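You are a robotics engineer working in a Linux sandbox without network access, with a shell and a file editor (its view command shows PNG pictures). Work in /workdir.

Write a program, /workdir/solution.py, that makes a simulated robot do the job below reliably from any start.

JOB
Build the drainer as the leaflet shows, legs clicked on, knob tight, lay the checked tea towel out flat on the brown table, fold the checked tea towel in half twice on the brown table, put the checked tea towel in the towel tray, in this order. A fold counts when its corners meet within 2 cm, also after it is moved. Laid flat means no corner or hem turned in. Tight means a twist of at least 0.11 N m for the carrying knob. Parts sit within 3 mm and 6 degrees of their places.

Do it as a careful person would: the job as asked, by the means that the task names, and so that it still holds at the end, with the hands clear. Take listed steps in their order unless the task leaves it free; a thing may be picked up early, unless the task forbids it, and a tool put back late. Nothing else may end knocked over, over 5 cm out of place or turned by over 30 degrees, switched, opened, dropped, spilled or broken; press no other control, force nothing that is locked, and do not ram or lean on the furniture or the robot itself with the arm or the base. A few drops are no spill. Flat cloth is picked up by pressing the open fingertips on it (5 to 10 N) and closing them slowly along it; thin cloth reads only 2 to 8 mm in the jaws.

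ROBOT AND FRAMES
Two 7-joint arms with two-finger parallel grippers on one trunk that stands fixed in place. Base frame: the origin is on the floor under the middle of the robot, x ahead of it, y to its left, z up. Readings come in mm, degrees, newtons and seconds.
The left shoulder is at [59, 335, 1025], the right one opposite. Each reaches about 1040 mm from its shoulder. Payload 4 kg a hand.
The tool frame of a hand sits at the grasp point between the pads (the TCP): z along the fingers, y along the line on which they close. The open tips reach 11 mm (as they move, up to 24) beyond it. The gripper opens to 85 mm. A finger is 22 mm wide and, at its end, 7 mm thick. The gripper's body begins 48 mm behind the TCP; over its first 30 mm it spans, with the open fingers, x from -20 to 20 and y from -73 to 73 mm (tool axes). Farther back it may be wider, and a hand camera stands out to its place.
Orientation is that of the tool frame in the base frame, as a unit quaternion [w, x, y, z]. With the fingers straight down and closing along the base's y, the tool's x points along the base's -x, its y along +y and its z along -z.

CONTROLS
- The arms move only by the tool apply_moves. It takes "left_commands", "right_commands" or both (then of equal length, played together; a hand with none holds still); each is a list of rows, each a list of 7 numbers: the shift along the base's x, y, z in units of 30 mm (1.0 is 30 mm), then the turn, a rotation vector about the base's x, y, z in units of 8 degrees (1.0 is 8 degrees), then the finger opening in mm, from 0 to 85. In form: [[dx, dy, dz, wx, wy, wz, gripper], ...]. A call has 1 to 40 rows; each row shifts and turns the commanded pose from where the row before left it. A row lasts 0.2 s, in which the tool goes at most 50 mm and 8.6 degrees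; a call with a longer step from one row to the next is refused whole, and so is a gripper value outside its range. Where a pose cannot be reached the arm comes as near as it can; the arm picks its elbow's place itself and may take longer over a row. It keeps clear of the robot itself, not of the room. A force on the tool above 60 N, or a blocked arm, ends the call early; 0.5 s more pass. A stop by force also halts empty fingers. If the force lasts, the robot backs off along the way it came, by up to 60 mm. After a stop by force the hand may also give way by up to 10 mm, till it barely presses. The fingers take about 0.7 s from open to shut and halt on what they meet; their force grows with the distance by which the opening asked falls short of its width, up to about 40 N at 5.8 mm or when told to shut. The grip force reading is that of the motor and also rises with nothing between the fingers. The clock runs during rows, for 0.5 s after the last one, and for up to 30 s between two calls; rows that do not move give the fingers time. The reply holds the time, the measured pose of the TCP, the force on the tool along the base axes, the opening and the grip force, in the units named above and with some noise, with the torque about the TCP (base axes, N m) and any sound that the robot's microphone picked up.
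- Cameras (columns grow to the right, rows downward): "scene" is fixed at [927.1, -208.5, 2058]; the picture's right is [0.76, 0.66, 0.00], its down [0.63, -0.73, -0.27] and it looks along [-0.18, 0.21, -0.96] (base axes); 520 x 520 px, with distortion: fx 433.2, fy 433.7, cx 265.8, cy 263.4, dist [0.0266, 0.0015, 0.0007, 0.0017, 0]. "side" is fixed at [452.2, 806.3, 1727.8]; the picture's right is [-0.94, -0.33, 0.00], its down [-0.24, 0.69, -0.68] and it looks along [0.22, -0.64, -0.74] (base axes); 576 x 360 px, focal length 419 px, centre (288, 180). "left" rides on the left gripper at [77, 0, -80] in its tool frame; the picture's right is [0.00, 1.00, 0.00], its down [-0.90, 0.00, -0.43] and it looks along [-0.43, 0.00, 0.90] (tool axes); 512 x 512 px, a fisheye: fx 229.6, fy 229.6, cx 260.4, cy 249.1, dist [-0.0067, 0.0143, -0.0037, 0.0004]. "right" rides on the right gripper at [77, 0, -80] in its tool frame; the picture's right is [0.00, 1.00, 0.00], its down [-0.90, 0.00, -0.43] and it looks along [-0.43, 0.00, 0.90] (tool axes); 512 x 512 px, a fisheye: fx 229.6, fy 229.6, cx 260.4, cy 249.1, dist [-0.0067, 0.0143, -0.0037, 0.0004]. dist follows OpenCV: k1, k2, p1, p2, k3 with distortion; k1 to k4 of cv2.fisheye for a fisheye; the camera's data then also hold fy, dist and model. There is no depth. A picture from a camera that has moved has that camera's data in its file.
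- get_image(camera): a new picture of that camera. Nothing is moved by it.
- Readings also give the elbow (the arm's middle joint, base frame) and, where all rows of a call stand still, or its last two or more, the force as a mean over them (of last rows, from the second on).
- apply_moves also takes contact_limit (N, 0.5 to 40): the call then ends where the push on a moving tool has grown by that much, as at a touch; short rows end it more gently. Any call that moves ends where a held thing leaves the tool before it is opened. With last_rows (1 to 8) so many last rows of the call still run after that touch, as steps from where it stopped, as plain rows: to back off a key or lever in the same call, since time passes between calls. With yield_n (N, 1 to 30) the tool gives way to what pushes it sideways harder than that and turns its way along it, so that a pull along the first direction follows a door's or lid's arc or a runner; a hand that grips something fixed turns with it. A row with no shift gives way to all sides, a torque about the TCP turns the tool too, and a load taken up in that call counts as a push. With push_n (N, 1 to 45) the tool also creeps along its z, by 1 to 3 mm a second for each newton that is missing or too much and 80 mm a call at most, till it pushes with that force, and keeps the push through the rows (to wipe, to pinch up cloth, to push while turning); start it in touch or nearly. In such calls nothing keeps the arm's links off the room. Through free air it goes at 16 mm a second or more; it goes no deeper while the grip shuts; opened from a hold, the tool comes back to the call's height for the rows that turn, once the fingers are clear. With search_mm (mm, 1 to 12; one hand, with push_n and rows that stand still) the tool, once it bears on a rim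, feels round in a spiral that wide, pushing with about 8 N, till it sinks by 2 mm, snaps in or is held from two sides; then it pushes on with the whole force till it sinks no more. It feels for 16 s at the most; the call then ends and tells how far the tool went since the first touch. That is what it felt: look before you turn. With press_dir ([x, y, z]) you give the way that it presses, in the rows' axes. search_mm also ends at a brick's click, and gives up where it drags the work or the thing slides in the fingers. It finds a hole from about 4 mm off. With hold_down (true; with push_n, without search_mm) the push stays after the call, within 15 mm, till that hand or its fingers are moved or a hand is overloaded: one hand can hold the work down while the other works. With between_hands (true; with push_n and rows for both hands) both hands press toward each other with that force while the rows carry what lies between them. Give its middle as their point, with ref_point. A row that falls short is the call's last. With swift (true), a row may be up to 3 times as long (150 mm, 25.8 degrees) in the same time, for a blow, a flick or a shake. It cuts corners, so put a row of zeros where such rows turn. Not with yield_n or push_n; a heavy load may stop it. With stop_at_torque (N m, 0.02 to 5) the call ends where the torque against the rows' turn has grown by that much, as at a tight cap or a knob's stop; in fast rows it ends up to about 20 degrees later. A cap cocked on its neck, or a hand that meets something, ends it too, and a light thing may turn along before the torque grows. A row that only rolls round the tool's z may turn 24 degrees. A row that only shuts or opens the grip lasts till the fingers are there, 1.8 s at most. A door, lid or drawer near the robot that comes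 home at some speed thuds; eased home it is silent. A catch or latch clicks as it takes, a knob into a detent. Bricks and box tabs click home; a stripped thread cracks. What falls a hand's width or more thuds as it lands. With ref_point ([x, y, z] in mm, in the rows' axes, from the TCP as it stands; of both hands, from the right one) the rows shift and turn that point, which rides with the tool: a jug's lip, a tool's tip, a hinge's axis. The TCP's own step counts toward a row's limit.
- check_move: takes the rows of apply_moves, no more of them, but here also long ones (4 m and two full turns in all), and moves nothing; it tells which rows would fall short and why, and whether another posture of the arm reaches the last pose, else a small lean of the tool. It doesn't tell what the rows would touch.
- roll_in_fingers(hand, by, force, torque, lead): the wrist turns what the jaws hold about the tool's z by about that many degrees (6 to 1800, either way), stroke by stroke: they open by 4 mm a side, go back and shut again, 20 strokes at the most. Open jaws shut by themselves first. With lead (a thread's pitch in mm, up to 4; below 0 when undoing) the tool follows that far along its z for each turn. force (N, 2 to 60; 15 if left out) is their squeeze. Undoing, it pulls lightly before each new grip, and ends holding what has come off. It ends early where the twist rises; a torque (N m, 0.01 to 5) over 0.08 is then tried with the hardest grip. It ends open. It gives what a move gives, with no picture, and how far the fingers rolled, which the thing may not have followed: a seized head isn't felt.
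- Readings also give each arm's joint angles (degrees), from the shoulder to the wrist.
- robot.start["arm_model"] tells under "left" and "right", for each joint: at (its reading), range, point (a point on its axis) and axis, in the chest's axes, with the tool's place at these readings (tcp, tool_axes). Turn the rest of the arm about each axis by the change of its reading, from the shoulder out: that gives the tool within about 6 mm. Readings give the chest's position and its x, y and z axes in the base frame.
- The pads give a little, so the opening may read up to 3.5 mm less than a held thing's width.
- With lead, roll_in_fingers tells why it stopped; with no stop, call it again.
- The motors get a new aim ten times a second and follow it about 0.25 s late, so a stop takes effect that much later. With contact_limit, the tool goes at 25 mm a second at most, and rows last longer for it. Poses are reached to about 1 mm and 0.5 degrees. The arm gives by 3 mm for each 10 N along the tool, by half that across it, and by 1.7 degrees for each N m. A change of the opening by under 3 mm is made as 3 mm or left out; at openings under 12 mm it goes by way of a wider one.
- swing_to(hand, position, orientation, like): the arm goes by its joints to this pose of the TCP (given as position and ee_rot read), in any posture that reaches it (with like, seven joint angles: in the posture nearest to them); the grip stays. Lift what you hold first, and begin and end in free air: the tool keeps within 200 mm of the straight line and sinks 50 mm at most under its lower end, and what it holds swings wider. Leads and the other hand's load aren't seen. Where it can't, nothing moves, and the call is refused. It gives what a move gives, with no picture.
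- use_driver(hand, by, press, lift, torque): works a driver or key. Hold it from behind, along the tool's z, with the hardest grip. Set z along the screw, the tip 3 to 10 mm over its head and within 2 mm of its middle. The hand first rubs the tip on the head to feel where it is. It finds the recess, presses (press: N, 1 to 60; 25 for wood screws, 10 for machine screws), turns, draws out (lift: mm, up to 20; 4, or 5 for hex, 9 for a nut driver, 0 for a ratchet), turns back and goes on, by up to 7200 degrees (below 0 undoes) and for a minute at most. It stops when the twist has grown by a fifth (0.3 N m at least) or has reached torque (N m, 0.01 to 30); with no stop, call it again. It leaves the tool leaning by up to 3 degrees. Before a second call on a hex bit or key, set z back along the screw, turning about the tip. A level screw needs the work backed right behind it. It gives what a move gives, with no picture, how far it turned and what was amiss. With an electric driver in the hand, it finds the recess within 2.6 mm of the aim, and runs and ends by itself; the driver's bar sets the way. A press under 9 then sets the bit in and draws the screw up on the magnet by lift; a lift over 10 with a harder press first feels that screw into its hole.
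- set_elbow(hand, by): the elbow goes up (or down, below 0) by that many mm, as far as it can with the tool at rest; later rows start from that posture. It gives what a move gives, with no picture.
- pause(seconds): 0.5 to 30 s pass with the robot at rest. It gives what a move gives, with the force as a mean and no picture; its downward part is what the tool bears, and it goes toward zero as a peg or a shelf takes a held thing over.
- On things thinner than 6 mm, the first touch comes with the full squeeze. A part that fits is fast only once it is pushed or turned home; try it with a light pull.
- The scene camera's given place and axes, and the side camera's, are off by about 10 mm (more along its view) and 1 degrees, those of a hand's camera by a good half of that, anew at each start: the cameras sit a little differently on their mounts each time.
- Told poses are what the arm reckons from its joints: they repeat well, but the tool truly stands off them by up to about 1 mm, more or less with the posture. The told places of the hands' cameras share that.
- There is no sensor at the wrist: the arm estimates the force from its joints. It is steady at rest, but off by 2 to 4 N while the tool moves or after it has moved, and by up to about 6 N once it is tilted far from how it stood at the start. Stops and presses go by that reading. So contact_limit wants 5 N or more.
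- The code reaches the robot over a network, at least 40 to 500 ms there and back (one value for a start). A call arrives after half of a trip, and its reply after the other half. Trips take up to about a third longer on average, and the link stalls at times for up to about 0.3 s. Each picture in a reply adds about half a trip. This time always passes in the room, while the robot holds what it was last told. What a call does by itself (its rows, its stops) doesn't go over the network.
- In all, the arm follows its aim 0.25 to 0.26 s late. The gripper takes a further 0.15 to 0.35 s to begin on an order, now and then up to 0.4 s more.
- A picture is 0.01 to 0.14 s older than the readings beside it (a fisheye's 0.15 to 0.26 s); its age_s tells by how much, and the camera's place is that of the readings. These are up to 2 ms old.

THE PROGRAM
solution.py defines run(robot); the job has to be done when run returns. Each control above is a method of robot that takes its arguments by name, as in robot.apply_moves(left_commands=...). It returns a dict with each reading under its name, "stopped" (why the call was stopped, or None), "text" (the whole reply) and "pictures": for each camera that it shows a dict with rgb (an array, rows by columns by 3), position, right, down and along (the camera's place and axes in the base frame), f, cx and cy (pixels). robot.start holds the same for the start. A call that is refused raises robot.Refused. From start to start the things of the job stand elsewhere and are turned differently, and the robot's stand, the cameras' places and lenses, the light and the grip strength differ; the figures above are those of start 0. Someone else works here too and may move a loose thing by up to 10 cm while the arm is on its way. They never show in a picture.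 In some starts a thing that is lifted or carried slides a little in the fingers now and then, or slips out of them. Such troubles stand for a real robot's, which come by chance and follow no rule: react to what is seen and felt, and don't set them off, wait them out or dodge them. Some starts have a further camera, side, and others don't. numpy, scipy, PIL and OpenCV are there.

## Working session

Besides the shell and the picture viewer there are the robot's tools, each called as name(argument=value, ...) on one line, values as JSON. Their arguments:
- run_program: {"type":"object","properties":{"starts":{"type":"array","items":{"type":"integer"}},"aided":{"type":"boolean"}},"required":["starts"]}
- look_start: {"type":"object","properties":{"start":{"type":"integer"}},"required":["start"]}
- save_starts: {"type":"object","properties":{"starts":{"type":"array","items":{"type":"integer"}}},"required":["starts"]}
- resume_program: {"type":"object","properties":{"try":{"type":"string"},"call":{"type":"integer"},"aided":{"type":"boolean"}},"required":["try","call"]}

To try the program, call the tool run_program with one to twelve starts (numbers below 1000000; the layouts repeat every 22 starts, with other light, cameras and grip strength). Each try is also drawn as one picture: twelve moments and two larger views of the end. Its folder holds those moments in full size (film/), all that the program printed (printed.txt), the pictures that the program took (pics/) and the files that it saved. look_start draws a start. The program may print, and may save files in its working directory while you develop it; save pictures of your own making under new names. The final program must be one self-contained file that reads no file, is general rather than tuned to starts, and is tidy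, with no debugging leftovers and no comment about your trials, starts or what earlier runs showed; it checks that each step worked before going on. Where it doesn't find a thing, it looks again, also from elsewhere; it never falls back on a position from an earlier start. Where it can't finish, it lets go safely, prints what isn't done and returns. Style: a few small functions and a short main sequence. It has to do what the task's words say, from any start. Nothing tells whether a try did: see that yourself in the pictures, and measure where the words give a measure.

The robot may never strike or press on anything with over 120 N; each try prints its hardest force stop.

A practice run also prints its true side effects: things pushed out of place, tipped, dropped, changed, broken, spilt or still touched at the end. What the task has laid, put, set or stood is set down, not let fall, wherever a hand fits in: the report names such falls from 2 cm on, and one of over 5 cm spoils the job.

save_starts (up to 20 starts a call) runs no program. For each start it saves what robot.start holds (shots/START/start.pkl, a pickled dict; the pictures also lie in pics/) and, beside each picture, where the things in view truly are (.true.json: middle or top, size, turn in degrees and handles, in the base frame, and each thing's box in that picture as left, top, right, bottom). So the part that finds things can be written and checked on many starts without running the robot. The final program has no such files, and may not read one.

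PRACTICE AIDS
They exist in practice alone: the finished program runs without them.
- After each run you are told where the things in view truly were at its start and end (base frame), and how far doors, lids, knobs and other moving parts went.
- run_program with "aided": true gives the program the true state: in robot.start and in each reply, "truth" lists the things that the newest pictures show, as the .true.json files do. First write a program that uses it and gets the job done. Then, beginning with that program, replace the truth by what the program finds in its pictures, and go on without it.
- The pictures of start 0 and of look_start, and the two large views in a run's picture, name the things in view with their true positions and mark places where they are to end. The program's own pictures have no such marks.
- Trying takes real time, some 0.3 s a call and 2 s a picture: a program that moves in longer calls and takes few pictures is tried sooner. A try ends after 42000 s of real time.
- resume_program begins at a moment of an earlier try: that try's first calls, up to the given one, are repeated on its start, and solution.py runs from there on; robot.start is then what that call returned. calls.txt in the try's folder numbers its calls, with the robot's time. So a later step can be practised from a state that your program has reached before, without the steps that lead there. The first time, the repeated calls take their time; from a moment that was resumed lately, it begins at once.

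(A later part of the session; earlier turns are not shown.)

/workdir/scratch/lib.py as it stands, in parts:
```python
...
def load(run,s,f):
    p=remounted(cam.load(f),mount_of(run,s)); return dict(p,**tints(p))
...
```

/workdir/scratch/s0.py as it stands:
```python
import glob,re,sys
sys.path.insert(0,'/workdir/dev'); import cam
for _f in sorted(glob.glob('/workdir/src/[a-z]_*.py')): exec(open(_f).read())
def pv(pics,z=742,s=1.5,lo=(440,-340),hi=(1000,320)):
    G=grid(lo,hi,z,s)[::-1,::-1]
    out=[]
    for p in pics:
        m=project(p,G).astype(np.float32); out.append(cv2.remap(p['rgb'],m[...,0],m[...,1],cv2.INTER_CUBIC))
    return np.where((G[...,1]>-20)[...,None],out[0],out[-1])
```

```bash
cd /workdir && cat src/f_cloth.py
```

```text
# ---------------------------------------------------------------- seeing the towel
# A cover marks the spots of the table's plan that the towel lies on.

TOWEL = np.array([512.0, 369.0])
PACKET = np.array([251.0, 184.0])
BITE = 17.0   # how far the fingertips reach in from a hem that is held by its faces
LAY_AWAY = [(-45, 410, 10), (-45, 300, 10), (0, 210, 10), (220, 70, 15), (345, 20, 24), (378, 8, 24)]   # for carry_between
LAY_NEAR = [(400, 430, 55), (380, 380, 52), (360, 340, 48), (100, 90, 25), (5, 14, 20)]
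DRAG_NEAR = [(400, 430, 55), (380, 380, 52), (300, 340, 42), (100, 130, 25), (5, 35, 15), (-65, 10, 0)]
PLAN = grid((440, -600), (1100, 600), TABLE, 2)
SPOTS = PLAN[..., :2]
TABLE_EDGE = Slab("table's edge", "wood", lambda eye: pieces(np.linspace((0, 150, 0), (0, -150, 0), 21)), *[None] * 4)
Layout = namedtuple("Layout", "edge lane free tray drainer")


def lay_of_the_land(arms, drainer):
    """The table's near edge, the middle of the lane between tray and drainer, where a hand has room, and those two."""
    park(arms, "left")
    tray = calibrate(arms, "right", TRAY)
    right = placed(tray, [(x, TRAY.size[1] / 2, 0) for x in np.array([-0.5, 0.5]) * TRAY.size[0]])[:, 1].max()
    left = placed(drainer, np.array(PEGS) * 82 / 68)[:, 1].min()
    lane = min((left + right) / 2, right + 300)
    for y in (0, -60, 60):
        arms.move({"right": view_pose("right", lane + y)})
        edge, share = fit(arms.picture("right"), TABLE_EDGE, [500, lane + y, TABLE, 0, 0, 0], [0], (14, 5, 2))
        if share > 0.4:
            free = beside(drainer, PLAN, 68) & (np.abs(outside(tray, PLAN)) > 30)
            return Layout(edge[0], lane, free & (SPOTS[..., 0] > edge[0] + 12) & (SPOTS[..., 0] < 895), tray, drainer)
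    raise Unfinished("the table's edge is not to be found")


def outside(tray, points):
    """How far points lie outside the tray's rim."""
    return (np.abs((points - tray[:3]) @ stance(tray))[..., :2] - np.divide(TRAY.size, 2)).max(-1)


def view_pose(hand, y, x=555.0):
    return pose_of(hand, (x, y), TABLE + 256, 0, (10, 0))


def overhead(arms, hand):
    return in_reach(hand, raised(arms.aim[hand], OVER_KNOB + 10))


def park_pose(hand):
    return view_pose(hand, 400 * SIDE[hand], 520)


def ready_pose(hand):
    return end_grip(hand, (530, 0, 0), 130, 0, 260, 50)


def park(arms, hand):
    """Take a hand out of the way, its wrist bent down."""
    if arms.reply[hand + "_joint angles"][5] < -20:
        arms.move({hand: [raised(arms.aim[hand], TABLE + 220), ready_pose(hand)]}, 85)
        arms.lift_elbow(hand)
        arms.swing(hand, park_pose(hand), WRIST_DOWN)
    arms.move({hand: [overhead(arms, hand), park_pose(hand)]}, 85)


def cover_seen(arms, hands, y, height):
    """The towel's cover as the first hand sees it left of `y`, and the last one right of it."""
    pics = [arms.picture(hand) for hand in hands]
    red, white = (np.where(SPOTS[..., 1] > y, *(sample(p, p[tint], PLAN + [0, 0, height]) for p in (pics[0], pics[-1]))) > least
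                  for tint, least in (("red", 0.3), ("white", 0.45)))
    body = cv2.morphologyEx(cv2.morphologyEx(np.uint8(red), cv2.MORPH_OPEN, disc(1)), cv2.MORPH_CLOSE, disc(7))
    body = cv2.morphologyEx(body | white & cv2.dilate(body, disc(4)), cv2.MORPH_CLOSE, disc(3))
    labels = ndimage.label(ndimage.binary_fill_holes(body))[0]
    return labels == 1 + np.bincount(labels.ravel(), minlength=2)[1:].argmax()


def survey(arms, views, height=2):
    """The towel's cover; `views` gives the y from which each hand looks."""
    for x in (555, 680, 500):
        arms.move({h: [overhead(arms, h), view_pose(h, y, x)] for h, y in views.items()}, 85)
        cover = cover_seen(arms, views, np.mean(list(views.values())), height)
        if cover.sum() > 1500:
            return cover
    raise Unfinished("the towel is not to be found")


def survey_lane(arms, layout):
    return survey(arms, {hand: layout.lane + 150 * SIDE[hand] for hand in HANDS})


def heading_of(cover):
    """The bearing across the cover's longer side."""
    _, sides, angle = cv2.minAreaRect(SPOTS[cover].astype(np.float32))
    return wrap(angle + 90 * (sides[0] > sides[1]), 180)


def corners_of(cover, heading):
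    """Far left, near left, near right and far right, as seen along `heading`."""
    points = SPOTS[cover]
    return np.array([points[np.argmax(points @ unit(heading + turn))] for turn in (45, 135, -135, -45)])


def share_of(cover, size):
    return 4 * cover.sum() / np.prod(size)


def bluntness(cover):
    """The largest share of a disc round a corner that the towel covers: about 0.3 if no corner is turned in."""
    return max(cover[np.linalg.norm(SPOTS - corner, axis=-1) < 28].mean() for corner in corners_of(cover, heading_of(cover)))


def is_rectangle(cover, size, slack):
    """Whether the cover is a full rectangle with sides within `slack` of this size."""
    corners = corners_of(cover, heading_of(cover))
    excess = np.linalg.norm(corners - np.roll(corners, 1, axis=0), axis=1) - np.tile(size, 2)
    return np.abs(excess).max() < slack and share_of(cover, size) > 1 - slack / size[1]


def is_flat(cover, slack):
    """Whether the towel shows its whole size, with sharp corners."""
    return is_rectangle(cover, TOWEL, slack) and bluntness(cover) < 0.35 + slack / 600


# ---------------------------------------------------------------- handling cloth

def on_table(hand, xy, heading, lean=0.0):
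    """The pose, leaning no more than it has to, in which the shut fingertips touch the table."""
    towards = heading + 180 * (unit(heading) @ (xy - SHOULDER[hand][:2]) < 0)
    pose = pose_of(hand, xy, TABLE, heading, lean * unit(towards), towards)
    return shifted(pose, z=11 * np.sin(np.radians(np.linalg.norm(pose[4:]))))


def touch_down(arms, poses, opening):
    poses = {hand: shifted(pose, z=3 - tip_loss(opening)) for hand, pose in poses.items()}
    arms.move({h: [raised(arms.aim[h], TABLE + 60), shifted(p, z=70), shifted(p, z=22)] for h, p in poses.items()}, opening)
    arms.move(poses, step=5, contact_limit=8)


def lift(arms, hands, height=70):
    arms.move({hand: [shifted(arms.aim[hand], z=15), shifted(arms.aim[hand], z=height)] for hand in hands}, step=30)


def let_go(arms, hands, opening):
    arms.fingers(hands, [opening])
    lift(arms, hands)


def gripping(arms):
    return [hand for hand in HANDS if arms.opening[hand] == 0 and arms.width(hand) > 0.25]


def tighten(arms):
    """Fingers that have halted on the cloth with little force are told anew to shut."""
    for _ in range(2):
        slack = [hand for hand in gripping(arms) if arms.reply[hand + "_finger_force"] < 20]
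        if slack:
            arms.fingers(slack, [3.2, 0])


def gather(arms, poses, opening, force):
    """Press the open fingertips on the cloth, shut them slowly along it and lift a little."""
    touch_down(arms, poses, opening)
    closing = np.linspace(opening, 0, 4 + int(opening / 12))
    arms.fingers(poses, [opening] * 2 + [*closing, 0], push_n=force, press_dir=DOWN)
    arms.move({hand: shifted(arms.aim[hand], z=20) for hand in poses}, step=10)
    tighten(arms)


def pinch(arms, poses, middle, opening):
    """Take hold of one layer; a hand that misses or takes a wad tries again, wider and nearer the middle."""
    for wider, thickest in ((0, 3.8), (8, 4.6), (16, 30)):
        gather(arms, {h: shifted(p, *(wider * unit(bearing(middle - p[:2])))) for h, p in poses.items()}, opening + wider, 8)
        poses = {hand: pose for hand, pose in poses.items() if not 0.25 < arms.width(hand) < thickest}
        if not poses:
            return True
        arms.move({hand: shifted(arms.aim[hand], z=-15) for hand in poses})
        let_go(arms, poses, opening + wider + 8)
    return False


def press_and_slide(arms, paths, opening):
    """Move the cloth, with all its layers, under the fingertips; the paths have one pose per row."""
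    touch_down(arms, {hand: path[0] for hand, path in paths.items()}, opening)
    arms.play({hand: [(arms.aim[hand] + pose - path[0], opening) for pose in [path[0]] * 2 + [*path, path[-1]]]
               for hand, path in paths.items()}, push_n=10, press_dir=DOWN)
    lift(arms, paths)


def string_out(arms, layout):
    """Put the towel back in the lane with whichever hand still has it."""
    holding = gripping(arms)
    if len(holding) == 2:
        arms.fingers(["left"], [40])
    for hand in holding[-1:]:
        park(arms, HANDS[hand == "left"])
        start = arms.aim[hand][0] - layout.edge, (arms.aim[hand][1] - layout.lane) * SIDE[hand], 400, 15
        way = [start, (start[0], -40, 400, 15), (290, -60, 400, 40), (250, 170, 15, 12)]
        arms.move({hand: [pose_of(hand, (layout.edge + x, layout.lane + y * SIDE[hand]), TABLE + z, 0, (lean, 0))
                          for x, y, z, lean in way]}, step=30)
        let_go(arms, [hand], 40)


def carry_between(arms, layout, headings, way, width):
    """Take the towel, `width` between the hands, along rows of x from the table's edge, height and lean."""
    paths = {h: [pose_of(h, (layout.edge + x, layout.lane + SIDE[h] * width / 2), TABLE + z, headings[h], (lean, 0))
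                 for x, z, lean in way] for h in HANDS}
    arms.move(paths, step=30)
    tighten(arms)
    return len(gripping(arms)) == 2


def apart(arms):
    return np.linalg.norm(arms.aim["left"][:2] - arms.aim["right"][:2])


def spread(arms, width, **options):
    arms.move({hand: shifted(arms.aim[hand], y=SIDE[hand] * (width - apart(arms)) / 2) for hand in HANDS}, **options)
    return apart(arms)


def stretch(arms, least):
    """Draw the hands apart until the cloth is taut, which a second pull confirms; gives the width to hold it at."""
    spread(arms, max(least, apart(arms) + 12), step=12)
    width = spread(arms, TOWEL[0], step=5, contact_limit=5)
    while width < TOWEL[0] - 100 and spread(arms, TOWEL[0], step=5, contact_limit=5) > width + 12:
        width = apart(arms)
    return width - 6


# ---------------------------------------------------------------- laying the towel out

def best_spot(hand, cover, layout, merit, heading, margin=11):
    """The spot of most merit where both fingertips, closing across `heading`, are well on the cloth."""
    depth, across = 2 * ndimage.distance_transform_edt(cover), 10 * unit(heading + 90)
    fits = np.minimum(*(ndimage.shift(depth, s * across, order=1) for s in (1, -1))) >= margin
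    fits &= layout.free & (np.linalg.norm(SPOTS - SHOULDER[hand][:2], axis=-1) < 890)
    if not fits.any():
        raise Unfinished("the towel lies where it cannot be pinched")
    return SPOTS[fits][np.argmax(merit[fits])]


def facing(hand, xy, wanted):
    """The heading nearest to the wanted one in which the hand reaches a spot without leaning far."""
    outward = bearing(xy - SHOULDER[hand][:2])
    return next((h for h in np.linspace(wanted, outward, 10) if -20 < on_table(hand, xy, h)[4:] @ unit(h) < 35), outward)


def take_hold(arms, layout, cover, poses, opening):
    """Pinch with both hands; where they would be in each other's way, one pinches first and leans aside."""
    middle, distance = SPOTS[cover].mean(0), np.linalg.norm(poses["left"][:2] - poses["right"][:2])
    if distance > 220:
        return pinch(arms, poses, middle, opening)
    first, second = HANDS if beside(layout.drainer, shifted(poses["left"], y=150), 50) else HANDS[::-1]
    park(arms, second)
    if not pinch(arms, {first: poses[first]}, middle, 32):
        return False
    arms.move({first: np.r_[shifted(arms.aim[first], y=SIDE[first] * max(10, 135 - distance))[:5], -35 * SIDE[first]]})
    return pinch(arms, {second: poses[second]}, middle, opening)


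def open_heap(arms, layout, cover):
    """Take a heap by its left tip and by the hem at its middle, untwist what is between and lay it down."""
    heading = heading_of(cover)
    along, depth = SPOTS @ unit(heading + 90), SPOTS @ unit(heading)
    middle = (along[cover].min() + along[cover].max()) / 2
    tip = best_spot("left", cover, layout, along - depth, heading - 15, 7)
    hem = best_spot("right", cover, layout, -depth - 3 * np.abs(along - middle), heading, 8)
    poses = {"left": on_table("left", tip, heading - 15, 20), "right": on_table("right", hem, heading + 45, 12)}
    return take_hold(arms, layout, cover, poses, 36) and draw_over_table(arms, layout, {"left": 0, "right": 135}, LAY_NEAR, 320)


def lay_by_hem(arms, layout, cover, ahead, side):
    """Take the two corners that are far (side 1) or near (side -1) as seen along `ahead`, and lay the towel down."""
    poses, headings = {}, {}
    for hand in HANDS:
        merit = SPOTS @ (SIDE[hand] * unit(ahead + 90) + side * unit(ahead))
        heading = facing(hand, best_spot(hand, cover, layout, merit, ahead), ahead)
        poses[hand] = on_table(hand, best_spot(hand, cover, layout, merit, heading), heading, 12)
        headings[hand] = heading - ahead
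    course = LAY_AWAY if side > 0 else DRAG_NEAR if share_of(cover, TOWEL) > 0.85 else LAY_NEAR
    return take_hold(arms, layout, cover, poses, 32) and draw_over_table(arms, layout, headings, course, apart(arms))


def draw_over_table(arms, layout, headings, course, span):
    """Hang the towel up taut and lay it down, the held hem leading: away over the table's edge, or towards the robot."""
    away = course is LAY_AWAY
    arms.move({hand: shifted(arms.aim[hand], y=SIDE[hand] * 30 * (apart(arms) < 170), z=60) for hand in HANDS})
    if not carry_between(arms, layout, headings, [(140, 410, 20) if away else (260, 410, 35)], np.clip(span - 25, 185, 300)):
        return False
    width = stretch(arms, span - 30)
    hang, *way = course
    if len(gripping(arms)) < 2 or not carry_between(arms, layout, headings, [hang], width):
        return False
    arms.fingers(HANDS, [0] * 2)
    if not carry_between(arms, layout, headings, way, width):
        return False
    if away:
        arms.fingers(HANDS, [0] * 2, push_n=7, press_dir=DOWN)
        arms.play({h: [(shifted(arms.aim[h], y=SIDE[h] * 20 * share), 44 * share) for share in (0.2, 0.4, 0.6, 0.8, 1, 1)]
                   for h in HANDS}, push_n=7, press_dir=DOWN)
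    let_go(arms, HANDS, 44 if away else 30)
    return True


def fetch(arms, layout, cover):
    """Pinch, with the nearer hand, a towel that has come to lie outside the lane."""
    middle = SPOTS[cover].mean(0)
    hand = HANDS[int(middle[1] < layout.lane)]
    heading = bearing(middle - SHOULDER[hand][:2])
    spot = best_spot(hand, cover, layout, -np.linalg.norm(SPOTS - middle, axis=-1), heading)
    park(arms, HANDS[hand == "left"])
    pinch(arms, {hand: shifted(on_table(hand, spot, heading), z=5)}, middle, 40)


def lies_crosswise(cover):
    """Whether the towel's longer side clearly runs away from the robot."""
    deep, wide = (np.ptp(SPOTS[cover] @ unit(wrap(heading_of(cover), 90) + turn)) for turn in (0, 90))
    return deep > min(1.25 * wide, max(wide, TOWEL[1] + 20))


def lay_flat(arms, layout, untouched):
    """Lay the towel by its near and its far hem in turn, or by a side hem to turn it, until it is flat; gives its cover."""
    side = -1
    for attempt in range(30):
        cover = survey_lane(arms, layout)
        heading, stray = heading_of(cover), np.mean(layout.free[cover] & (outside(layout.tray, PLAN[cover]) > 0)) < 0.55
        if is_flat(cover, min(22, 12 + attempt)) and abs(heading) < 30 and SPOTS[cover][:, 0].min() > layout.edge - 8:
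            return cover
        if lies_crosswise(cover):
            side = -1
        elif attempt % 7 == 6:
            side, heading = -1, wrap(heading, 90) + 90 * (-1) ** attempt
        else:
            heading = wrap(heading, 90)
        if untouched and attempt == 0 and abs(heading) < 45 and share_of(cover, TOWEL) < 0.24:
            laid = open_heap(arms, layout, cover)
        else:
            laid = fetch(arms, layout, cover) if stray else lay_by_hem(arms, layout, cover, heading, side)
        if laid:
            side = -side
        else:
            string_out(arms, layout)
    raise Unfinished("the towel does not come to lie flat")


# ---------------------------------------------------------------- folding the towel

def fold_lengthwise(arms, layout, cover):
    """Lift the flat towel by the ends of its long middle line and draw it back over the table's edge."""
    far_left, near_left, near_right, far_right = corners_of(cover, heading_of(cover))
    ends = {"left": (far_left + near_left) / 2, "right": (far_right + near_right) / 2}
    middle = (ends["left"] + ends["right"]) / 2
    inward = {hand: bearing(middle - end) for hand, end in ends.items()}
    poses = {hand: on_table(hand, ends[hand] + 13 * unit(inward[hand]), inward[hand]) for hand in HANDS}
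    way = [(180, 110, 0), (120, 220, 0), (-40, 220, 0), (-40, 90, 0), (20, 45, 0), (190, 20, 0), (205, 10, 0)]
    if pinch(arms, poses, middle, 36) and carry_between(arms, layout, {h: -90 * SIDE[h] for h in HANDS}, way, apart(arms)):
        let_go(arms, HANDS, 16)
    string_out(arms, layout)


def turn_strip(arms, layout, cover):
    """Swing the strip a quarter round under the shut fingertips, so that its left end comes near the table's edge."""
    heading = heading_of(cover)
    start, goal = corners_of(cover, heading).mean(0), np.array([layout.edge + TOWEL[0] / 2 + 18, layout.lane - 30])

    def pose(hand, out, lean, towards, share):
        middle = start + (goal - start) * [np.sin(share * np.pi / 2), share ** 3]
        pose = pose_of(hand, middle + out * unit((heading - 90) * (1 - share)), TABLE, towards + 90 * share - 45,
                       lean * (0.3 + 0.7 * share) * unit(towards))
        return shifted(pose, z=13 * np.sin(np.radians(np.hypot(*pose[4:]))))

    press_and_slide(arms, {hand: [pose(hand, *role, share) for share in np.linspace(0, 1, 37)]
                           for hand, *role in (("left", -180, 25, -30), ("right", 165, 42, 20))}, 0.0)


def near_hem(cover):
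    """The middle of the cover's near end with the bearing across that end, and half its width."""
    left, right = corners_of(cover, wrap(heading_of(cover), 90))[1:3]
    return np.r_[(left + right) / 2, bearing(left - right) - 90], np.linalg.norm(left - right) / 2


def jut_out(arms, layout, height):
    """Slide the folded towel until its near end juts squarely over the table's edge; gives that end."""
    park(arms, "left")
    aimed = False
    for _ in range(6):
        hem, half = near_hem(survey(arms, {"right": layout.lane - 50}, height))
        if aimed and hem[0] < layout.edge - 3:
            break
        aimed = hem[0] > layout.edge + 3 and abs(hem[2]) < 12
        goal, inside = (-26, 62) if aimed else (30, 200)
        goal = np.array([layout.edge + goal, np.clip(hem[1], layout.lane - 55, layout.lane - 5), 0])
        way = np.linspace(hem, goal, min(36, 4 + int(np.abs((hem - goal) * (1, 1, 2)).max() / 7)))
        press_and_slide(arms, {"right": [shifted(on_table("right", h[:2] + inside * unit(h[2]), h[2]), z=height) for h in way]}, 85)
    return hem, half


def end_grip(hand, hem, half, ahead, z, pitch):
    """The pose of a hand that comes from the side and behind, with its jaws on the two faces of a hem."""
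    tip = placed(np.r_[hem[:2], TABLE, hem[2], 0, 0], [ahead, SIDE[hand] * half, z])
    turn = Rotation.from_euler("ZYZ", [hem[2], pitch, -51 * SIDE[hand]], degrees=True)
    return posed(tip, turn * turn_of([0, 0, 0, 90 * SIDE[hand], 90, 0]), 70 * SIDE[hand])


def carry_end(arms, hem, half, way, step=30):
    """Take the held end along rows of distance ahead of `hem`, height and pitch."""
    arms.move({hand: [end_grip(hand, hem, half, *row) for row in way] for hand in HANDS}, step=step)
    tighten(arms)


def take_end(arms, layout, height):
    """Take the folded towel by both near corners, with all its layers, and lift them; gives where, and the hands' half span."""
    for _ in range(3):
        hem, half = jut_out(arms, layout, height)
        hem, half = np.array([layout.edge - 6, hem[1], 0]), half - 26
        way = [(half + 66, 15, 90, 40), (half + 60, -6, -8, 15), (half, 0, -8, 15)]
        for hand in HANDS:
            park(arms, hand)
            arms.swing(hand, ready_pose(hand), WRIST_BACK)
        arms.move({hand: [end_grip(hand, hem, *row) for row in way] for hand in HANDS}, 70)
        arms.play({hand: [(end_grip(hand, hem, half, 0, min(height, 34 - 0.6 * w), 15), w) for w in (60, 50, 40, 25, 10, 0, 0)]
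                   for hand in HANDS})
        tighten(arms)
        if len(gripping(arms)) == 2:
            carry_end(arms, hem, half, [(2, 25, 25), (20, 110, 45), (20, 280, 50)])
            return hem, half
        arms.fingers(HANDS, [70])
        arms.move({hand: [end_grip(hand, hem, *row) for row in way[::-1]] for hand in HANDS})
        park(arms, "right")
    raise Unfinished("the folded towel's end cannot be gripped")


def lay_end(arms, hem, half, z):
    """Lay the held end down on `hem` and let go; False if a hand had lost it."""
    carry_end(arms, hem, half, [(BITE, z, 65)], 10)
    held = len(gripping(arms)) == 2
    let_go(arms, HANDS, 26)
    for hand in HANDS:
        park(arms, hand)
    return held


def fold_across(arms, layout):
    """Hang the strip up by one end, draw its lower half on to the table and lay the held end back on the other."""
    edge, half = take_end(arms, layout, 4)
    carry_end(arms, edge, half, [(-40, 525, 50), (-40, 400, 50)])
    carry_end(arms, edge, half, [(5, 290, 55), (150, 250, 55), (370, 250, 55), (285, 250, 55), (175, 140, 57)], 25)
    cover = cover_seen(arms, HANDS[::-1], edge[1], 3) & (SPOTS[..., 0] < edge[0] + 130)
    seen = cover.sum() > 500
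    hem = near_hem(cover)[0] if seen else edge + [30, 0, 0]
    for row in ((110, 105, 58), (60, 58, 62)):
        for hand in HANDS:
            arms.lift_elbow(hand)
        carry_end(arms, hem, half, [row], 15)
    return lay_end(arms, hem, half, 15) and seen


def fold_twice(arms, layout, cover, slack):
    """Fold the flat towel in half twice; False if a fold does not come out even."""
    fold_lengthwise(arms, layout, cover)
    cover = survey_lane(arms, layout)
    if not is_rectangle(cover, TOWEL / [1, 2], slack):
        return False
    turn_strip(arms, layout, cover)
    return fold_across(arms, layout) and is_rectangle(survey(arms, {"right": layout.lane - 50}, 6), PACKET, slack)


# ---------------------------------------------------------------- putting the towel away

def put_in_tray(arms, layout, slack):
    """Hang the folded towel over the tray's far end and lay it in; False if it does not come to lie there."""
    tray = locate(arms, "right", TRAY, layout.tray, OVER_KNOB + 60, 45.0)
    hem, half = np.r_[placed(tray, [14 - TOWEL[0] / 4, 0, 0])[:2], tray[3]], take_end(arms, layout, 6)[1]
    carry_end(arms, hem, half, [(120, 310, 25), (228, 300, 15)])
    carry_end(arms, hem, half, [(225, 240, 15), (180, 180, 25), (50, 55, 62)], 20)
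    if not lay_end(arms, hem, half, 26):
        return False
    tray = locate(arms, "right", TRAY, tray, OVER_KNOB + 60, 45.0)
    cover = survey(arms, {"right": tray[1]}, 10)
    return outside(tray, PLAN[cover]).max() < 5 and is_rectangle(cover, PACKET, slack)


def finish_towel(arms, drainer):
    layout = lay_of_the_land(arms, drainer)
    for attempt in range(4):
        cover = lay_flat(arms, layout, attempt == 0)
        slack = 15 + 2 * attempt
        if fold_twice(arms, layout, cover, slack) and put_in_tray(arms, layout, slack):
            return
    raise Unfinished("the towel does not come to lie evenly folded in the tray")
```

```bash
cd /workdir && cat dev/exp13.py dev/trace.py dev/dtrace.py; sed -n 1,200p dev/fake.py; cat scratch/t11.py; cat scratch/ed.py
```

```text
_run = run
def run(robot):
    robot = Spy(robot); STATE['cap'] = 3200
    try: _run(robot); log('DONE')
    except Exception as e: print('ERROR', repr(e)[:150]); log(traceback.format_exc())
    print('t', robot.t)


# ---------------------------------------------------------------- DEV ONLY
import functools, json, traceback
LOG = open("log.txt", "w"); DEPTH = [0]; STATE = {'pics': 0, 'truth': {}}
def fmt(x):
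    if isinstance(x, (Part, Slab)): return x.name
    if isinstance(x, (Layout,)): return 'L(%.1f,%.1f,%s)' % (x.edge, x.lane, fmt(x.tray)) if not STATE.get('sv') else ''
    if isinstance(x, np.ndarray): return str(np.round(x, 1).tolist()).replace(' ', '') if x.size < 30 else '<%d>' % x.size
    if isinstance(x, (float, np.floating)): return '%.2f' % x
    if isinstance(x, (tuple, list)): return '(' + ','.join(map(fmt, x)) + ')'
    if isinstance(x, dict): return '{' + ','.join('%s:%s' % (k, fmt(v)) for k, v in x.items()) + '}' if 'rgb' not in x else 'pic'
    return '' if isinstance(x, (Arms, Drainer)) else str(x)
def log(*a): print(' ' * DEPTH[0] + ' '.join(map(fmt, a)), file=LOG, flush=True)
def traced(name):
    f = globals()[name]
    @functools.wraps(f)
    def g(*a, **k):
        log('>', name, *a, k or ''); DEPTH[0] += 1
        try: r = f(*a, **k)
        finally: DEPTH[0] -= 1
        if r is not None: log('<', name, r)
        return r
    globals()[name] = g
def valued(name):
    f = globals()[name]
    def g(*a, **k):
        r = f(*a, **k); log('=', name, r); return r
    globals()[name] = g
class Spy:
    def __init__(s, robot): s.r = robot; s.start = robot.start; s.Refused = robot.Refused; s.n = 0; s.t = 0
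    def __getattr__(s, name):
        def call(**k):
            if s.t > STATE.get('cap', 1e9): raise TimeoutError('cap')
            try: r = getattr(s.r, name)(**k)
            except s.Refused as e: log('REFUSED', name, str(e)[:300]); raise
            s.n += 1; s.t = r.get('time') or s.t
            if name == 'get_image':
                STATE['pics'] += 1; T = r.get('truth') or []
                log('#%d' % s.n, 'pic', STATE['pics'], k['camera'])
                for t in T:
                    if 'own_corners' in t and STATE.get('cloth'): log('   towel', np.int32(t['own_corners']).tolist(), 'top', t['top_z'], str(t.get('lies_open')))
                json.dump(T, open('truth%03d.json' % STATE['pics'], 'w'))
            elif name != 'pause':
                extra = [l[:110] for l in r['text'].split('\n') if l and not l.startswith(('time', 'left_', 'right_', 'chest', 'stopped', '(left joints', '(right joints'))]
                opts = {a: b for a, b in k.items() if 'commands' not in a and a not in ('position', 'orientation', 'like')}
                for h in HANDS:
                    if h + '_commands' in k or k.get('hand') == h:
                        log('#%d' % s.n, '%.0fs' % s.t, h[0], np.array(r[h + '_position']), 'w', '%.1f/%.0f' % (r[h + '_width'], r[h + '_finger_force']), 'F', np.array(r[h + '_contact_force']), 'q' + str(np.int32(r[h + '_joint angles']).tolist()).replace(' ', ''), 'e%d' % r[h + '_elbow'][1], opts or '', (r['stopped'] or '')[:130].replace('the force on the tool changed by as much as was asked; the commanded pose now lies on the row', 'TOUCH'), extra or '')
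            return r
        return call
def guarded(robot, body):
    robot = Spy(robot)
    try: body(Arms(robot))
    except Unfinished as e: print('UNFINISHED', e); log('UNFINISHED', e)
    except Exception as e: print('ERROR', repr(e)[:150]); log(traceback.format_exc())
    print('t', robot.t)
for n in 'locate calibrate find_part find_stray recover set_aside pick_up put_on carry_over sink_in height_at click_leg_on try_plate recover_plate put_plate_on take_seated move_stray lay_plate_back reach_under_plate screw_knob_on'.split(): traced(n)
for n in 'fit_mount lying fallen best_grasp lower free_spot tilted_plate'.split(): valued(n)
_fit = fit
def fit(pic, thing, place, free, reaches):
    r = _fit(pic, thing, place, free, reaches)
    if reaches != (3, 2): log('= fit', thing, np.array(place, float), r, contrast(pic, thing, r[0][:3]) if isinstance(thing, Part) else '')
    return r
_standing = standing
def standing(pic, z):
    r = _standing(pic, z); log('= standing', z, [(k, p[:2]) for k, p in r]); return r
def all_truth(A, tag):
    if 'truth' in A.robot.start:
        for t in A.robot.get_image(camera='scene')['truth']: log('ALL', tag, t['name'], np.array(t.get('centre', t.get('top', [0]))), t.get('tilt', ''), t.get('yaw', ''))
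_recover, _recover_plate = recover, recover_plate
def recover(arms, part, drainer):
    all_truth(arms, 'lost'); r = _recover(arms, part, drainer); all_truth(arms, 'recovered'); return r
def recover_plate(arms, drainer, home):
    all_truth(arms, 'lost'); _recover_plate(arms, drainer, home); all_truth(arms, 'recovered')
"""kinematic stand-in robot (pseudo-inverse IK like the real one) to catch errors before a real run"""
import pickle, json, numpy as np, copy, kin
from scipy.spatial.transform import Rotation as Rot
def segdist(a,b,c,d):
    s=np.linspace(0,1,12)[:,None]; return np.linalg.norm((a+(b-a)*s)[:,None]-(c+(d-c)*s)[None],axis=2).min()
class Fake:
    class Refused(Exception): pass
    def __init__(s,n,q=None,verbose=False):
        s.start=pickle.load(open(f'/workdir/shots/{n}/start.pkl','rb')); s.start['truth']=json.load(open(f'/workdir/shots/{n}/pics/000_scene.true.json'))['things']
        s.st={k:v for k,v in s.start.items() if k!='pictures'}; s.st['pictures']={}; s.verbose=verbose
        s.q={h:np.array(q[h] if q else s.start[h+'_joint angles'],float) for h in ('left','right')}; s.read(); s.start.update({k:v for k,v in s.st.items() if k!='pictures'}); s.n=0
    def read(s):
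        for h,q in s.q.items():
            p,T,J,P=kin.fk(h,q); r=Rot.from_matrix(T).as_quat()
            s.st.update({h+'_position':list(p),h+'_ee_rot':[r[3],*r[:3]],h+'_joint angles':list(q),h+'_elbow':list(P[3]),h+'_finger_force':35})
    def apply_moves(s,**k):
        st=s.st=copy.deepcopy(s.st); m=3 if k.get('swift') else 1; s.n+=1
        hs=[h for h in s.q if k.get(h+'_commands')]; n=len(k[hs[0]+'_commands']); assert n<=40
        goal={h:kin.fk(h,s.q[h])[:2] for h in hs}; note={}
        def worst(key,v): note[key]=max(note.get(key,-1e9),round(float(v)))
        for i in range(n):
            for h in hs:
                r=np.array(k[h+'_commands'][i]); w=r[3:6]*8; p,T=goal[h]
                pure=np.linalg.norm(r[:3])<1e-6 and np.linalg.norm(np.cross(w,T[:,2]))<0.3
                assert np.linalg.norm(r[:3])*30<=50*m and np.linalg.norm(w)<=max(8.6*m,24*pure) and 0<=r[6]<=85,(h,r)
                q0=s.q[h]
                for _ in range(2):
                    p=p+r[:3]*15; T=Rot.from_rotvec(w/2,degrees=True).as_matrix()@T; s.q[h]=kin.step(h,s.q[h],p,T,n=2)
                goal[h]=p,T; tcp,R,J,P=kin.fk(h,s.q[h]); e=np.linalg.norm(tcp-p); d=np.linalg.norm(P[5]-P[1]); q=s.q[h]
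                if e>2: worst(h+' MISS',e)
                if d>722: worst(h+' far',d)
                for j in np.flatnonzero((q<kin.LO+6)|(q>kin.HI-6)): worst(h+' lim%d'%(j+1),abs(q[j]))
                if np.abs(q-q0).max()>25: worst(h+' fast',np.abs(q-q0).max())
                if h=='left' and P[3][1]>600: worst('left ELBOW y',P[3][1])
                for t in np.linspace(0,1,6):
                    x=P[3]+(P[5]-P[3])*t
                    if x[0]>450 and x[2]<830 or h=='left' and x[0]>470 and x[1]>190 and x[2]<960: worst(h+' LOW',-x[2])
                st[h+'_width']=max(r[6],2)
            L,R=(kin.fk(h,s.q[h]) for h in s.q); d=min(segdist(a,b,c,e) for a,b in ((L[3][3],L[3][5]),(L[3][5],L[3][6])) for c,e in ((R[3][3],R[3][5]),(R[3][5],R[3][6])))
            if d<170: worst('ARMS',-d)
        s.read(); st['time']+=n*.2+.8; st['text']=''; st['stopped']=None
        if note or s.verbose: print('#%d'%s.n,*(f"{h[0]} {np.int32(st[h+'_position']).tolist()} q{np.int32(s.q[h]).tolist()} e{np.int32(st[h+'_elbow']).tolist()}".replace(', ',',') for h in hs),note or '')
        return st
    def pause(s,**k): s.st['time']+=1; return s.st
    def get_image(s,camera): return dict(pictures={camera:s.start['pictures'].get(camera)},truth=[],stopped=None,text='')
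    def set_elbow(s,hand,by):
        q=s.q[hand]; p,T,J,P=kin.fk(hand,q); z1=P[3][2]+by
        for _ in range(200):
            P=kin.fk(hand,q); v=np.linalg.svd(P[2])[2][-1]; z=P[3][3][2]
            best=min((kin.step(hand,q+sg*v*2,p,T,n=2) for sg in (1,-1)),key=lambda x:abs(kin.fk(hand,x)[3][3][2]-z1))
            if abs(kin.fk(hand,best)[3][3][2]-z1)>=abs(z-z1)-.02: break
            q=best
        s.q[hand]=q; s.st=copy.deepcopy(s.st); s.read(); s.st['text']=''; s.st['stopped']=None
        if s.verbose: print('elbow',hand,np.int32(q),np.int32(s.st[hand+'_elbow']))
        return s.st
    def swing_to(s,hand,position,orientation,like):
        T=Rot.from_quat(np.roll(orientation,-1)).as_matrix(); p=np.array(position); q=np.array(like,float)
        for i in range(80):
            F=kin.fk(hand,q); e=np.r_[(p-F[0])/1000,Rot.from_matrix(T@F[1].T).as_rotvec()]; J=F[2]; Ji=J.T@np.linalg.inv(J@J.T+1e-4*np.eye(6))
            d=np.degrees(Ji@e)+(i<70)*.3*(np.eye(7)-np.linalg.pinv(J)@J)@(like-q); q=np.clip(q+d/max(1,np.abs(d).max()/15),kin.LO,kin.HI)
        path=np.array([kin.fk(hand,s.q[hand]+(q-s.q[hand])*t)[0] for t in np.linspace(0,1,21)]); dev=np.linalg.norm(np.cross(path-path[0],(p-path[0])/np.linalg.norm(p-path[0])),axis=1).max()
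        s.q[hand]=q; s.st=copy.deepcopy(s.st); s.read(); s.st['text']=''; s.st['stopped']=None; s.st['time']+=3
        if s.verbose or dev>190: print('swing',hand,np.int32(q),np.int32(s.st[hand+'_elbow']),'off line',int(dev),'sink',int(min(path[0,2],p[2])-path[:,2].min()))
        return s.st
import sys; sys.path.insert(0,'/workdir/dev')
exec(open('/workdir/scratch/s0.py').read())
from fake import Fake
import time
for base in ([598,336,756,8,0,0],[621,420,756,-8,0,0]):
    R=Fake(3); A=Arms(R)
    for h in HANDS: A.swing(h,park_pose(h),WRIST_DOWN)
    A.picture=lambda h:dict(position=np.zeros(3))
    base=np.array(base,float); home=np.array([815.,base[1]-20,746,-6,0,0])
    def locate(arms,hand,slab,last=None,z=OVER_KNOB,heading=-30.):
        p=(home if slab is PLATE else base).copy(); p[2]=slab.top; look(arms,hand,p[:2],z,heading); return p
    calibrate=lambda a,h,s:locate(a,h,s)
    rng=np.random.default_rng(1); S=dict(miss=2,seat=1)
    def find_part(arms,part,drainer):
        if part is KNOB and S['miss']: S['miss']-=0; raise Lost
        p=np.r_[rng.uniform(530,700),rng.uniform(-100,200),TABLE,0,0,0]; look(arms,'left',p[:2])
        return p,obstacles_round(part,p,[(CUP,np.r_[620,p[1]+90,TABLE,0,0,0])],drainer)
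    def find_stray(arms,part,drainer):
        if part is KNOB and drainer.slab is BASE and S['miss']:
            S['miss']=0; p=on_side(KNOB,drainer.place,748,40); return p,obstacles_round(part,p,[],drainer)
        if part is RING and drainer.slab is not BASE:
            p=np.r_[drainer.spot((0,0,78)),0,0,0]; return p,obstacles_round(part,p,[],drainer)
    fit=lambda pic,thing,place,*a:(np.array(place,float),1)
    def contrast(pic,part,spot):
        if spot[2]==TABLE: return 1
        if part is CUP and S['seat']: S['seat']=0; return 1
        return 0
    def clasp(arms,part,give=0): arms.fingers(['left'],[0]); return True
    T=iter([np.r_[base[:2],818,base[3],0.5,0],None]*3); tilted_plate=lambda *a:next(T)
    height_at=lambda *a:0
    R.roll_in_fingers=lambda **k:dict(R.st,stopped='torque')
    for n in 'put_on take_seated recover recover_plate reach_under_plate lay_plate_back put_plate_on'.split():
        if not hasattr(globals()[n],'w'):
            def mk(f,n):
                def g(*a):
                    r=f(*a); print(n,[x.name for x in a if isinstance(x,Part)],r,np.int32(a[0].aim['left'])); return r
                g.w=1; return g
            globals()[n]=mk(globals()[n],n)
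    t=time.process_time(); print(build_drainer(A),R.st['time'],time.process_time()-t)
def sub(p,*pairs):
    s=open(p).read()
    for a,b in pairs:
        assert s.count(a)==1,(p,a,s.count(a))
        s=s.replace(a,b)
    open(p,'w').write(s)
def between(p,a,b,new):
    s=open(p).read(); i=s.index(a); j=s.index(b,i); open(p,'w').write(s[:i]+new+s[j:])
```

```bash
cd /workdir && cat scratch/f2.py | head -120; cat scratch/lib.py | head -80; ls shots | head -30; ls shots/0
```

```text
exec(open('/workdir/scratch/lib.py').read())
def stray_cases(runs=('027','028')):
    out=[]
    for d in sorted(glob.glob('/workdir/runs/02[78]_start*')):
        run,s=d.split('/')[-1].split('_start'); P=pics_of(run,s); last=None; seen=set(); pics=[]; T=[]
        for l in open(d+'/log.txt'):
            if m:=re.search(r'#(\d+) pic \d+ left',l): pics.append(int(m[1]))
            if m:=re.search(r'> find_stray +(\w+)',l): part=m[1]
            if m:=re.search(r'< find_stray \((\[\S+\]),',l):
                pl=np.array(eval(m[1])); key=(part,*np.round(pl[:2]/12))
                if key not in seen and len(seen)<8: seen.add(key); out.append((run,s,part,pics[-2],P[pics[-2]],pl,P[pics[-3]]))
    return out
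if __name__=='__main__':
    ims=[]
    for run,s,part,c,f,pl,f0 in stray_cases():
        if part!='cup': continue
        p=load(run,s,f); m=axis_of(CUP,pl).mean(0); t=unit(pl[3])
        g=grid((-75,-45),(75,45),0,.5); pts=m+np.dstack([g[...,:1]*t+g[...,1:2]*unit(pl[3]+90),0*g[...,0]])
        im=np.uint8(np.clip(np.nan_to_num(np.dstack([sample(p,p['rgb'][...,k].astype(float),pts) for k in range(3)])).transpose(1,0,2)*1.3,0,255)).copy()
        cv2.putText(im,f'{s} {c} {np.int32(m).tolist()}',(3,13),0,.45,(255,255,0),1); ims.append(im)
    save(ims,5)
exec(open('/workdir/scratch/s0.py').read())
def pics_of(run,s):
    fs=sorted((x for x in glob.glob(f'/workdir/runs/{run}_start{s}/pics/*.png') if '/000_' not in x),key=lambda x:int(x.split('/')[-1].split('_')[0]))
    L=open(f'/workdir/runs/{run}_start{s}/log.txt').read()
    return {int(c):fs[int(p)-1] for c,p in re.findall(r'#(\d+) pic (\d+)',L)}
def after(run,s,call,k=0):
    P=pics_of(run,s); c=[c for c in sorted(P) if c>call][k]; return c,P[c]
def mount_of(run,s):
    return np.array(eval(re.search(r'fit_mount \((\[[^]]*\])',open(f'/workdir/runs/{run}_start{s}/log.txt').read())[1]))
def load(run,s,f):
    p=remounted(cam.load(f),mount_of(run,s)); return dict(p,**tints(p))
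def marks(run,s):
    L=open(f'/workdir/runs/{run}_start{s}/log.txt').read().split('\n'); out=[]; last=None; tag=None
    for l in L:
        m=re.search(r'#(\d+) pic',l)
        if m: last=int(m[1])
        m=re.search(r'> (put_on +\w+|put_plate_on|try_plate)',l)
        if m: tag=m[1].split()[-1]
        m=re.search(r'< locate (\[.*\])',l)
        if m: out.append((tag,last,np.array(eval(m[1]))))
    return out
def norm(pic):
    rgb = cv2.GaussianBlur(pic["rgb"].astype(np.float32), (0, 0), 0.5) + 4
    warm, yellow = np.moveaxis(np.log(rgb[..., :2] / rgb[..., 1:]), -1, 0)
    wood = (abs(warm - 0.35) < 0.17) & (abs(yellow - 0.27) < 0.15) & (rgb[..., 0] > 60)
    return rgb / np.median(rgb[wood], axis=0)
def save(ims,cols,name='m'):
    ims=[np.dstack([np.uint8(np.clip(np.nan_to_num(i),0,1)*255)]*3) if i.ndim==2 else i for i in ims]
    while len(ims)%cols: ims.append(ims[0]*0)
    cv2.imwrite(f'/workdir/v/{name}.png',np.vstack([np.hstack(ims[i:i+cols]) for i in range(0,len(ims),cols)])[...,::-1])
0
1
10
100
101
102
103
104
105
106
107
108
109
11
110
111
12
122
13
14
15
16
17
18
19
2
20
200
209
21
pics
start.pkl
```

```bash
cd /workdir && python3 - <<'E'
import json,glob
for s in range(22):
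    T=json.load(open(f'shots/{s}/pics/000_scene.true.json'))['things']
    out=[]
    for t in T:
        c=t.get('centre',t.get('top',t.get('middle')))
        if 'towel' in t['name'] and 'tray' not in t['name']:
            if s==0: print(t)
            import numpy as np
            out.append(('TOWEL',np.int32(t.get('own_corners',[0])).tolist()))
        elif c and c[0]>715 and c[0]<780 and -250<c[1]<330: out.append((t['name'][:12],[int(v) for v in c[:2]]))
    print(s,out)
E
cat scratch/s0.py | head -5; grep -n "s0.py" *.sh scratch/*.sh 2>/dev/null
```

```text
{'name': 'checked tea towel', 'centre': [820.0, -42.0, 759.0], 'corners': [[782.0, 147.0, 746.0], [770.0, -156.0, 769.0], [840.0, -179.0, 753.0], [877.0, 93.0, 745.0]], 'top_z': 797.0, 'own_corners': [[788.0, -34.0, 741.0], [814.0, -189.0, 741.0], [760.0, 1.0, 767.0], [782.0, 147.0, 746.0]], 'lies_open': 0.17, 'box': [237, 271, 318, 364]}
0 [('cutlery cup', [725, 188]), ('TOWEL', [[788, -34, 741], [814, -189, 741], [760, 1, 767], [782, 147, 746]])]
1 [('cutlery cup', [752, 180]), ('TOWEL', [[788, -34, 741], [814, -189, 741], [760, 1, 767], [782, 147, 746]])]
2 [('cutlery cup', [723, 116]), ('TOWEL', [[788, -34, 741], [814, -189, 741], [760, 1, 767], [782, 147, 746]])]
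3 [('TOWEL', [[788, -34, 741], [814, -189, 741], [760, 1, 767], [782, 147, 746]])]
4 [('cutlery cup', [763, 250]), ('TOWEL', [[788, -34, 741], [814, -189, 741], [760, 1, 767], [782, 147, 746]])]
5 [('TOWEL', [[788, -34, 741], [814, -189, 741], [760, 1, 767], [782, 147, 746]])]
6 [('cutlery cup', [720, 96]), ('TOWEL', [[788, -34, 741], [814, -189, 741], [760, 1, 767], [782, 147, 746]])]
7 [('TOWEL', [[788, -34, 741], [814, -189, 741], [760, 1, 767], [782, 147, 746]])]
8 [('cutlery cup', [724, 118]), ('TOWEL', [[788, -34, 741], [814, -189, 741], [760, 1, 767], [782, 147, 746]])]
9 [('cutlery cup', [728, 84]), ('TOWEL', [[788, -34, 741], [814, -189, 741], [760, 1, 767], [782, 147, 746]])]
10 [('cutlery cup', [722, 146]), ('TOWEL', [[788, -34, 741], [814, -189, 741], [760, 1, 767], [782, 147, 746]])]
11 [('cutlery cup', [720, 170]), ('cutlery cup', [728, 85]), ('TOWEL', [[788, -34, 741], [814, -189, 741], [760, 1, 767], [782, 147, 746]])]
12 [('cutlery cup', [720, 103]), ('cutlery cup', [717, -66]), ('TOWEL', [[788, -34, 741], [814, -189, 741], [760, 1, 767], [782, 147, 746]])]
13 [('TOWEL', [[788, -34, 741], [814, -189, 741], [760, 1, 767], [782, 147, 746]])]
14 [('cutlery cup', [722, 223]), ('TOWEL', [[788, -34, 741], [814, -189, 741], [760, 1, 767], [782, 147, 746]])]
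15 [('cutlery cup', [753, 220]), ('cutlery cup', [716, -141]), ('TOWEL', [[788, -34, 741], [814, -189, 741], [760, 1, 767], [782, 147, 746]])]
16 [('TOWEL', [[788, -34, 741], [814, -189, 741], [760, 1, 767], [782, 147, 746]])]
17 [('TOWEL', [[788, -34, 741], [814, -189, 741], [760, 1, 767], [782, 147, 746]])]
18 [('TOWEL', [[788, -34, 741], [814, -189, 741], [760, 1, 767], [782, 147, 746]])]
19 [('TOWEL', [[788, -34, 741], [814, -189, 741], [760, 1, 767], [782, 147, 746]])]
20 [('cutlery cup', [723, 211]), ('TOWEL', [[788, -34, 741], [814, -189, 741], [760, 1, 767], [782, 147, 746]])]
21 [('TOWEL', [[788, -34, 741], [814, -189, 741], [760, 1, 767], [782, 147, 746]])]
import glob,re,sys
sys.path.insert(0,'/workdir/dev'); import cam
for _f in sorted(glob.glob('/workdir/src/[a-z]_*.py')): exec(open(_f).read())
def pv(pics,z=742,s=1.5,lo=(440,-340),hi=(1000,320)):
    G=grid(lo,hi,z,s)[::-1,::-1]
```

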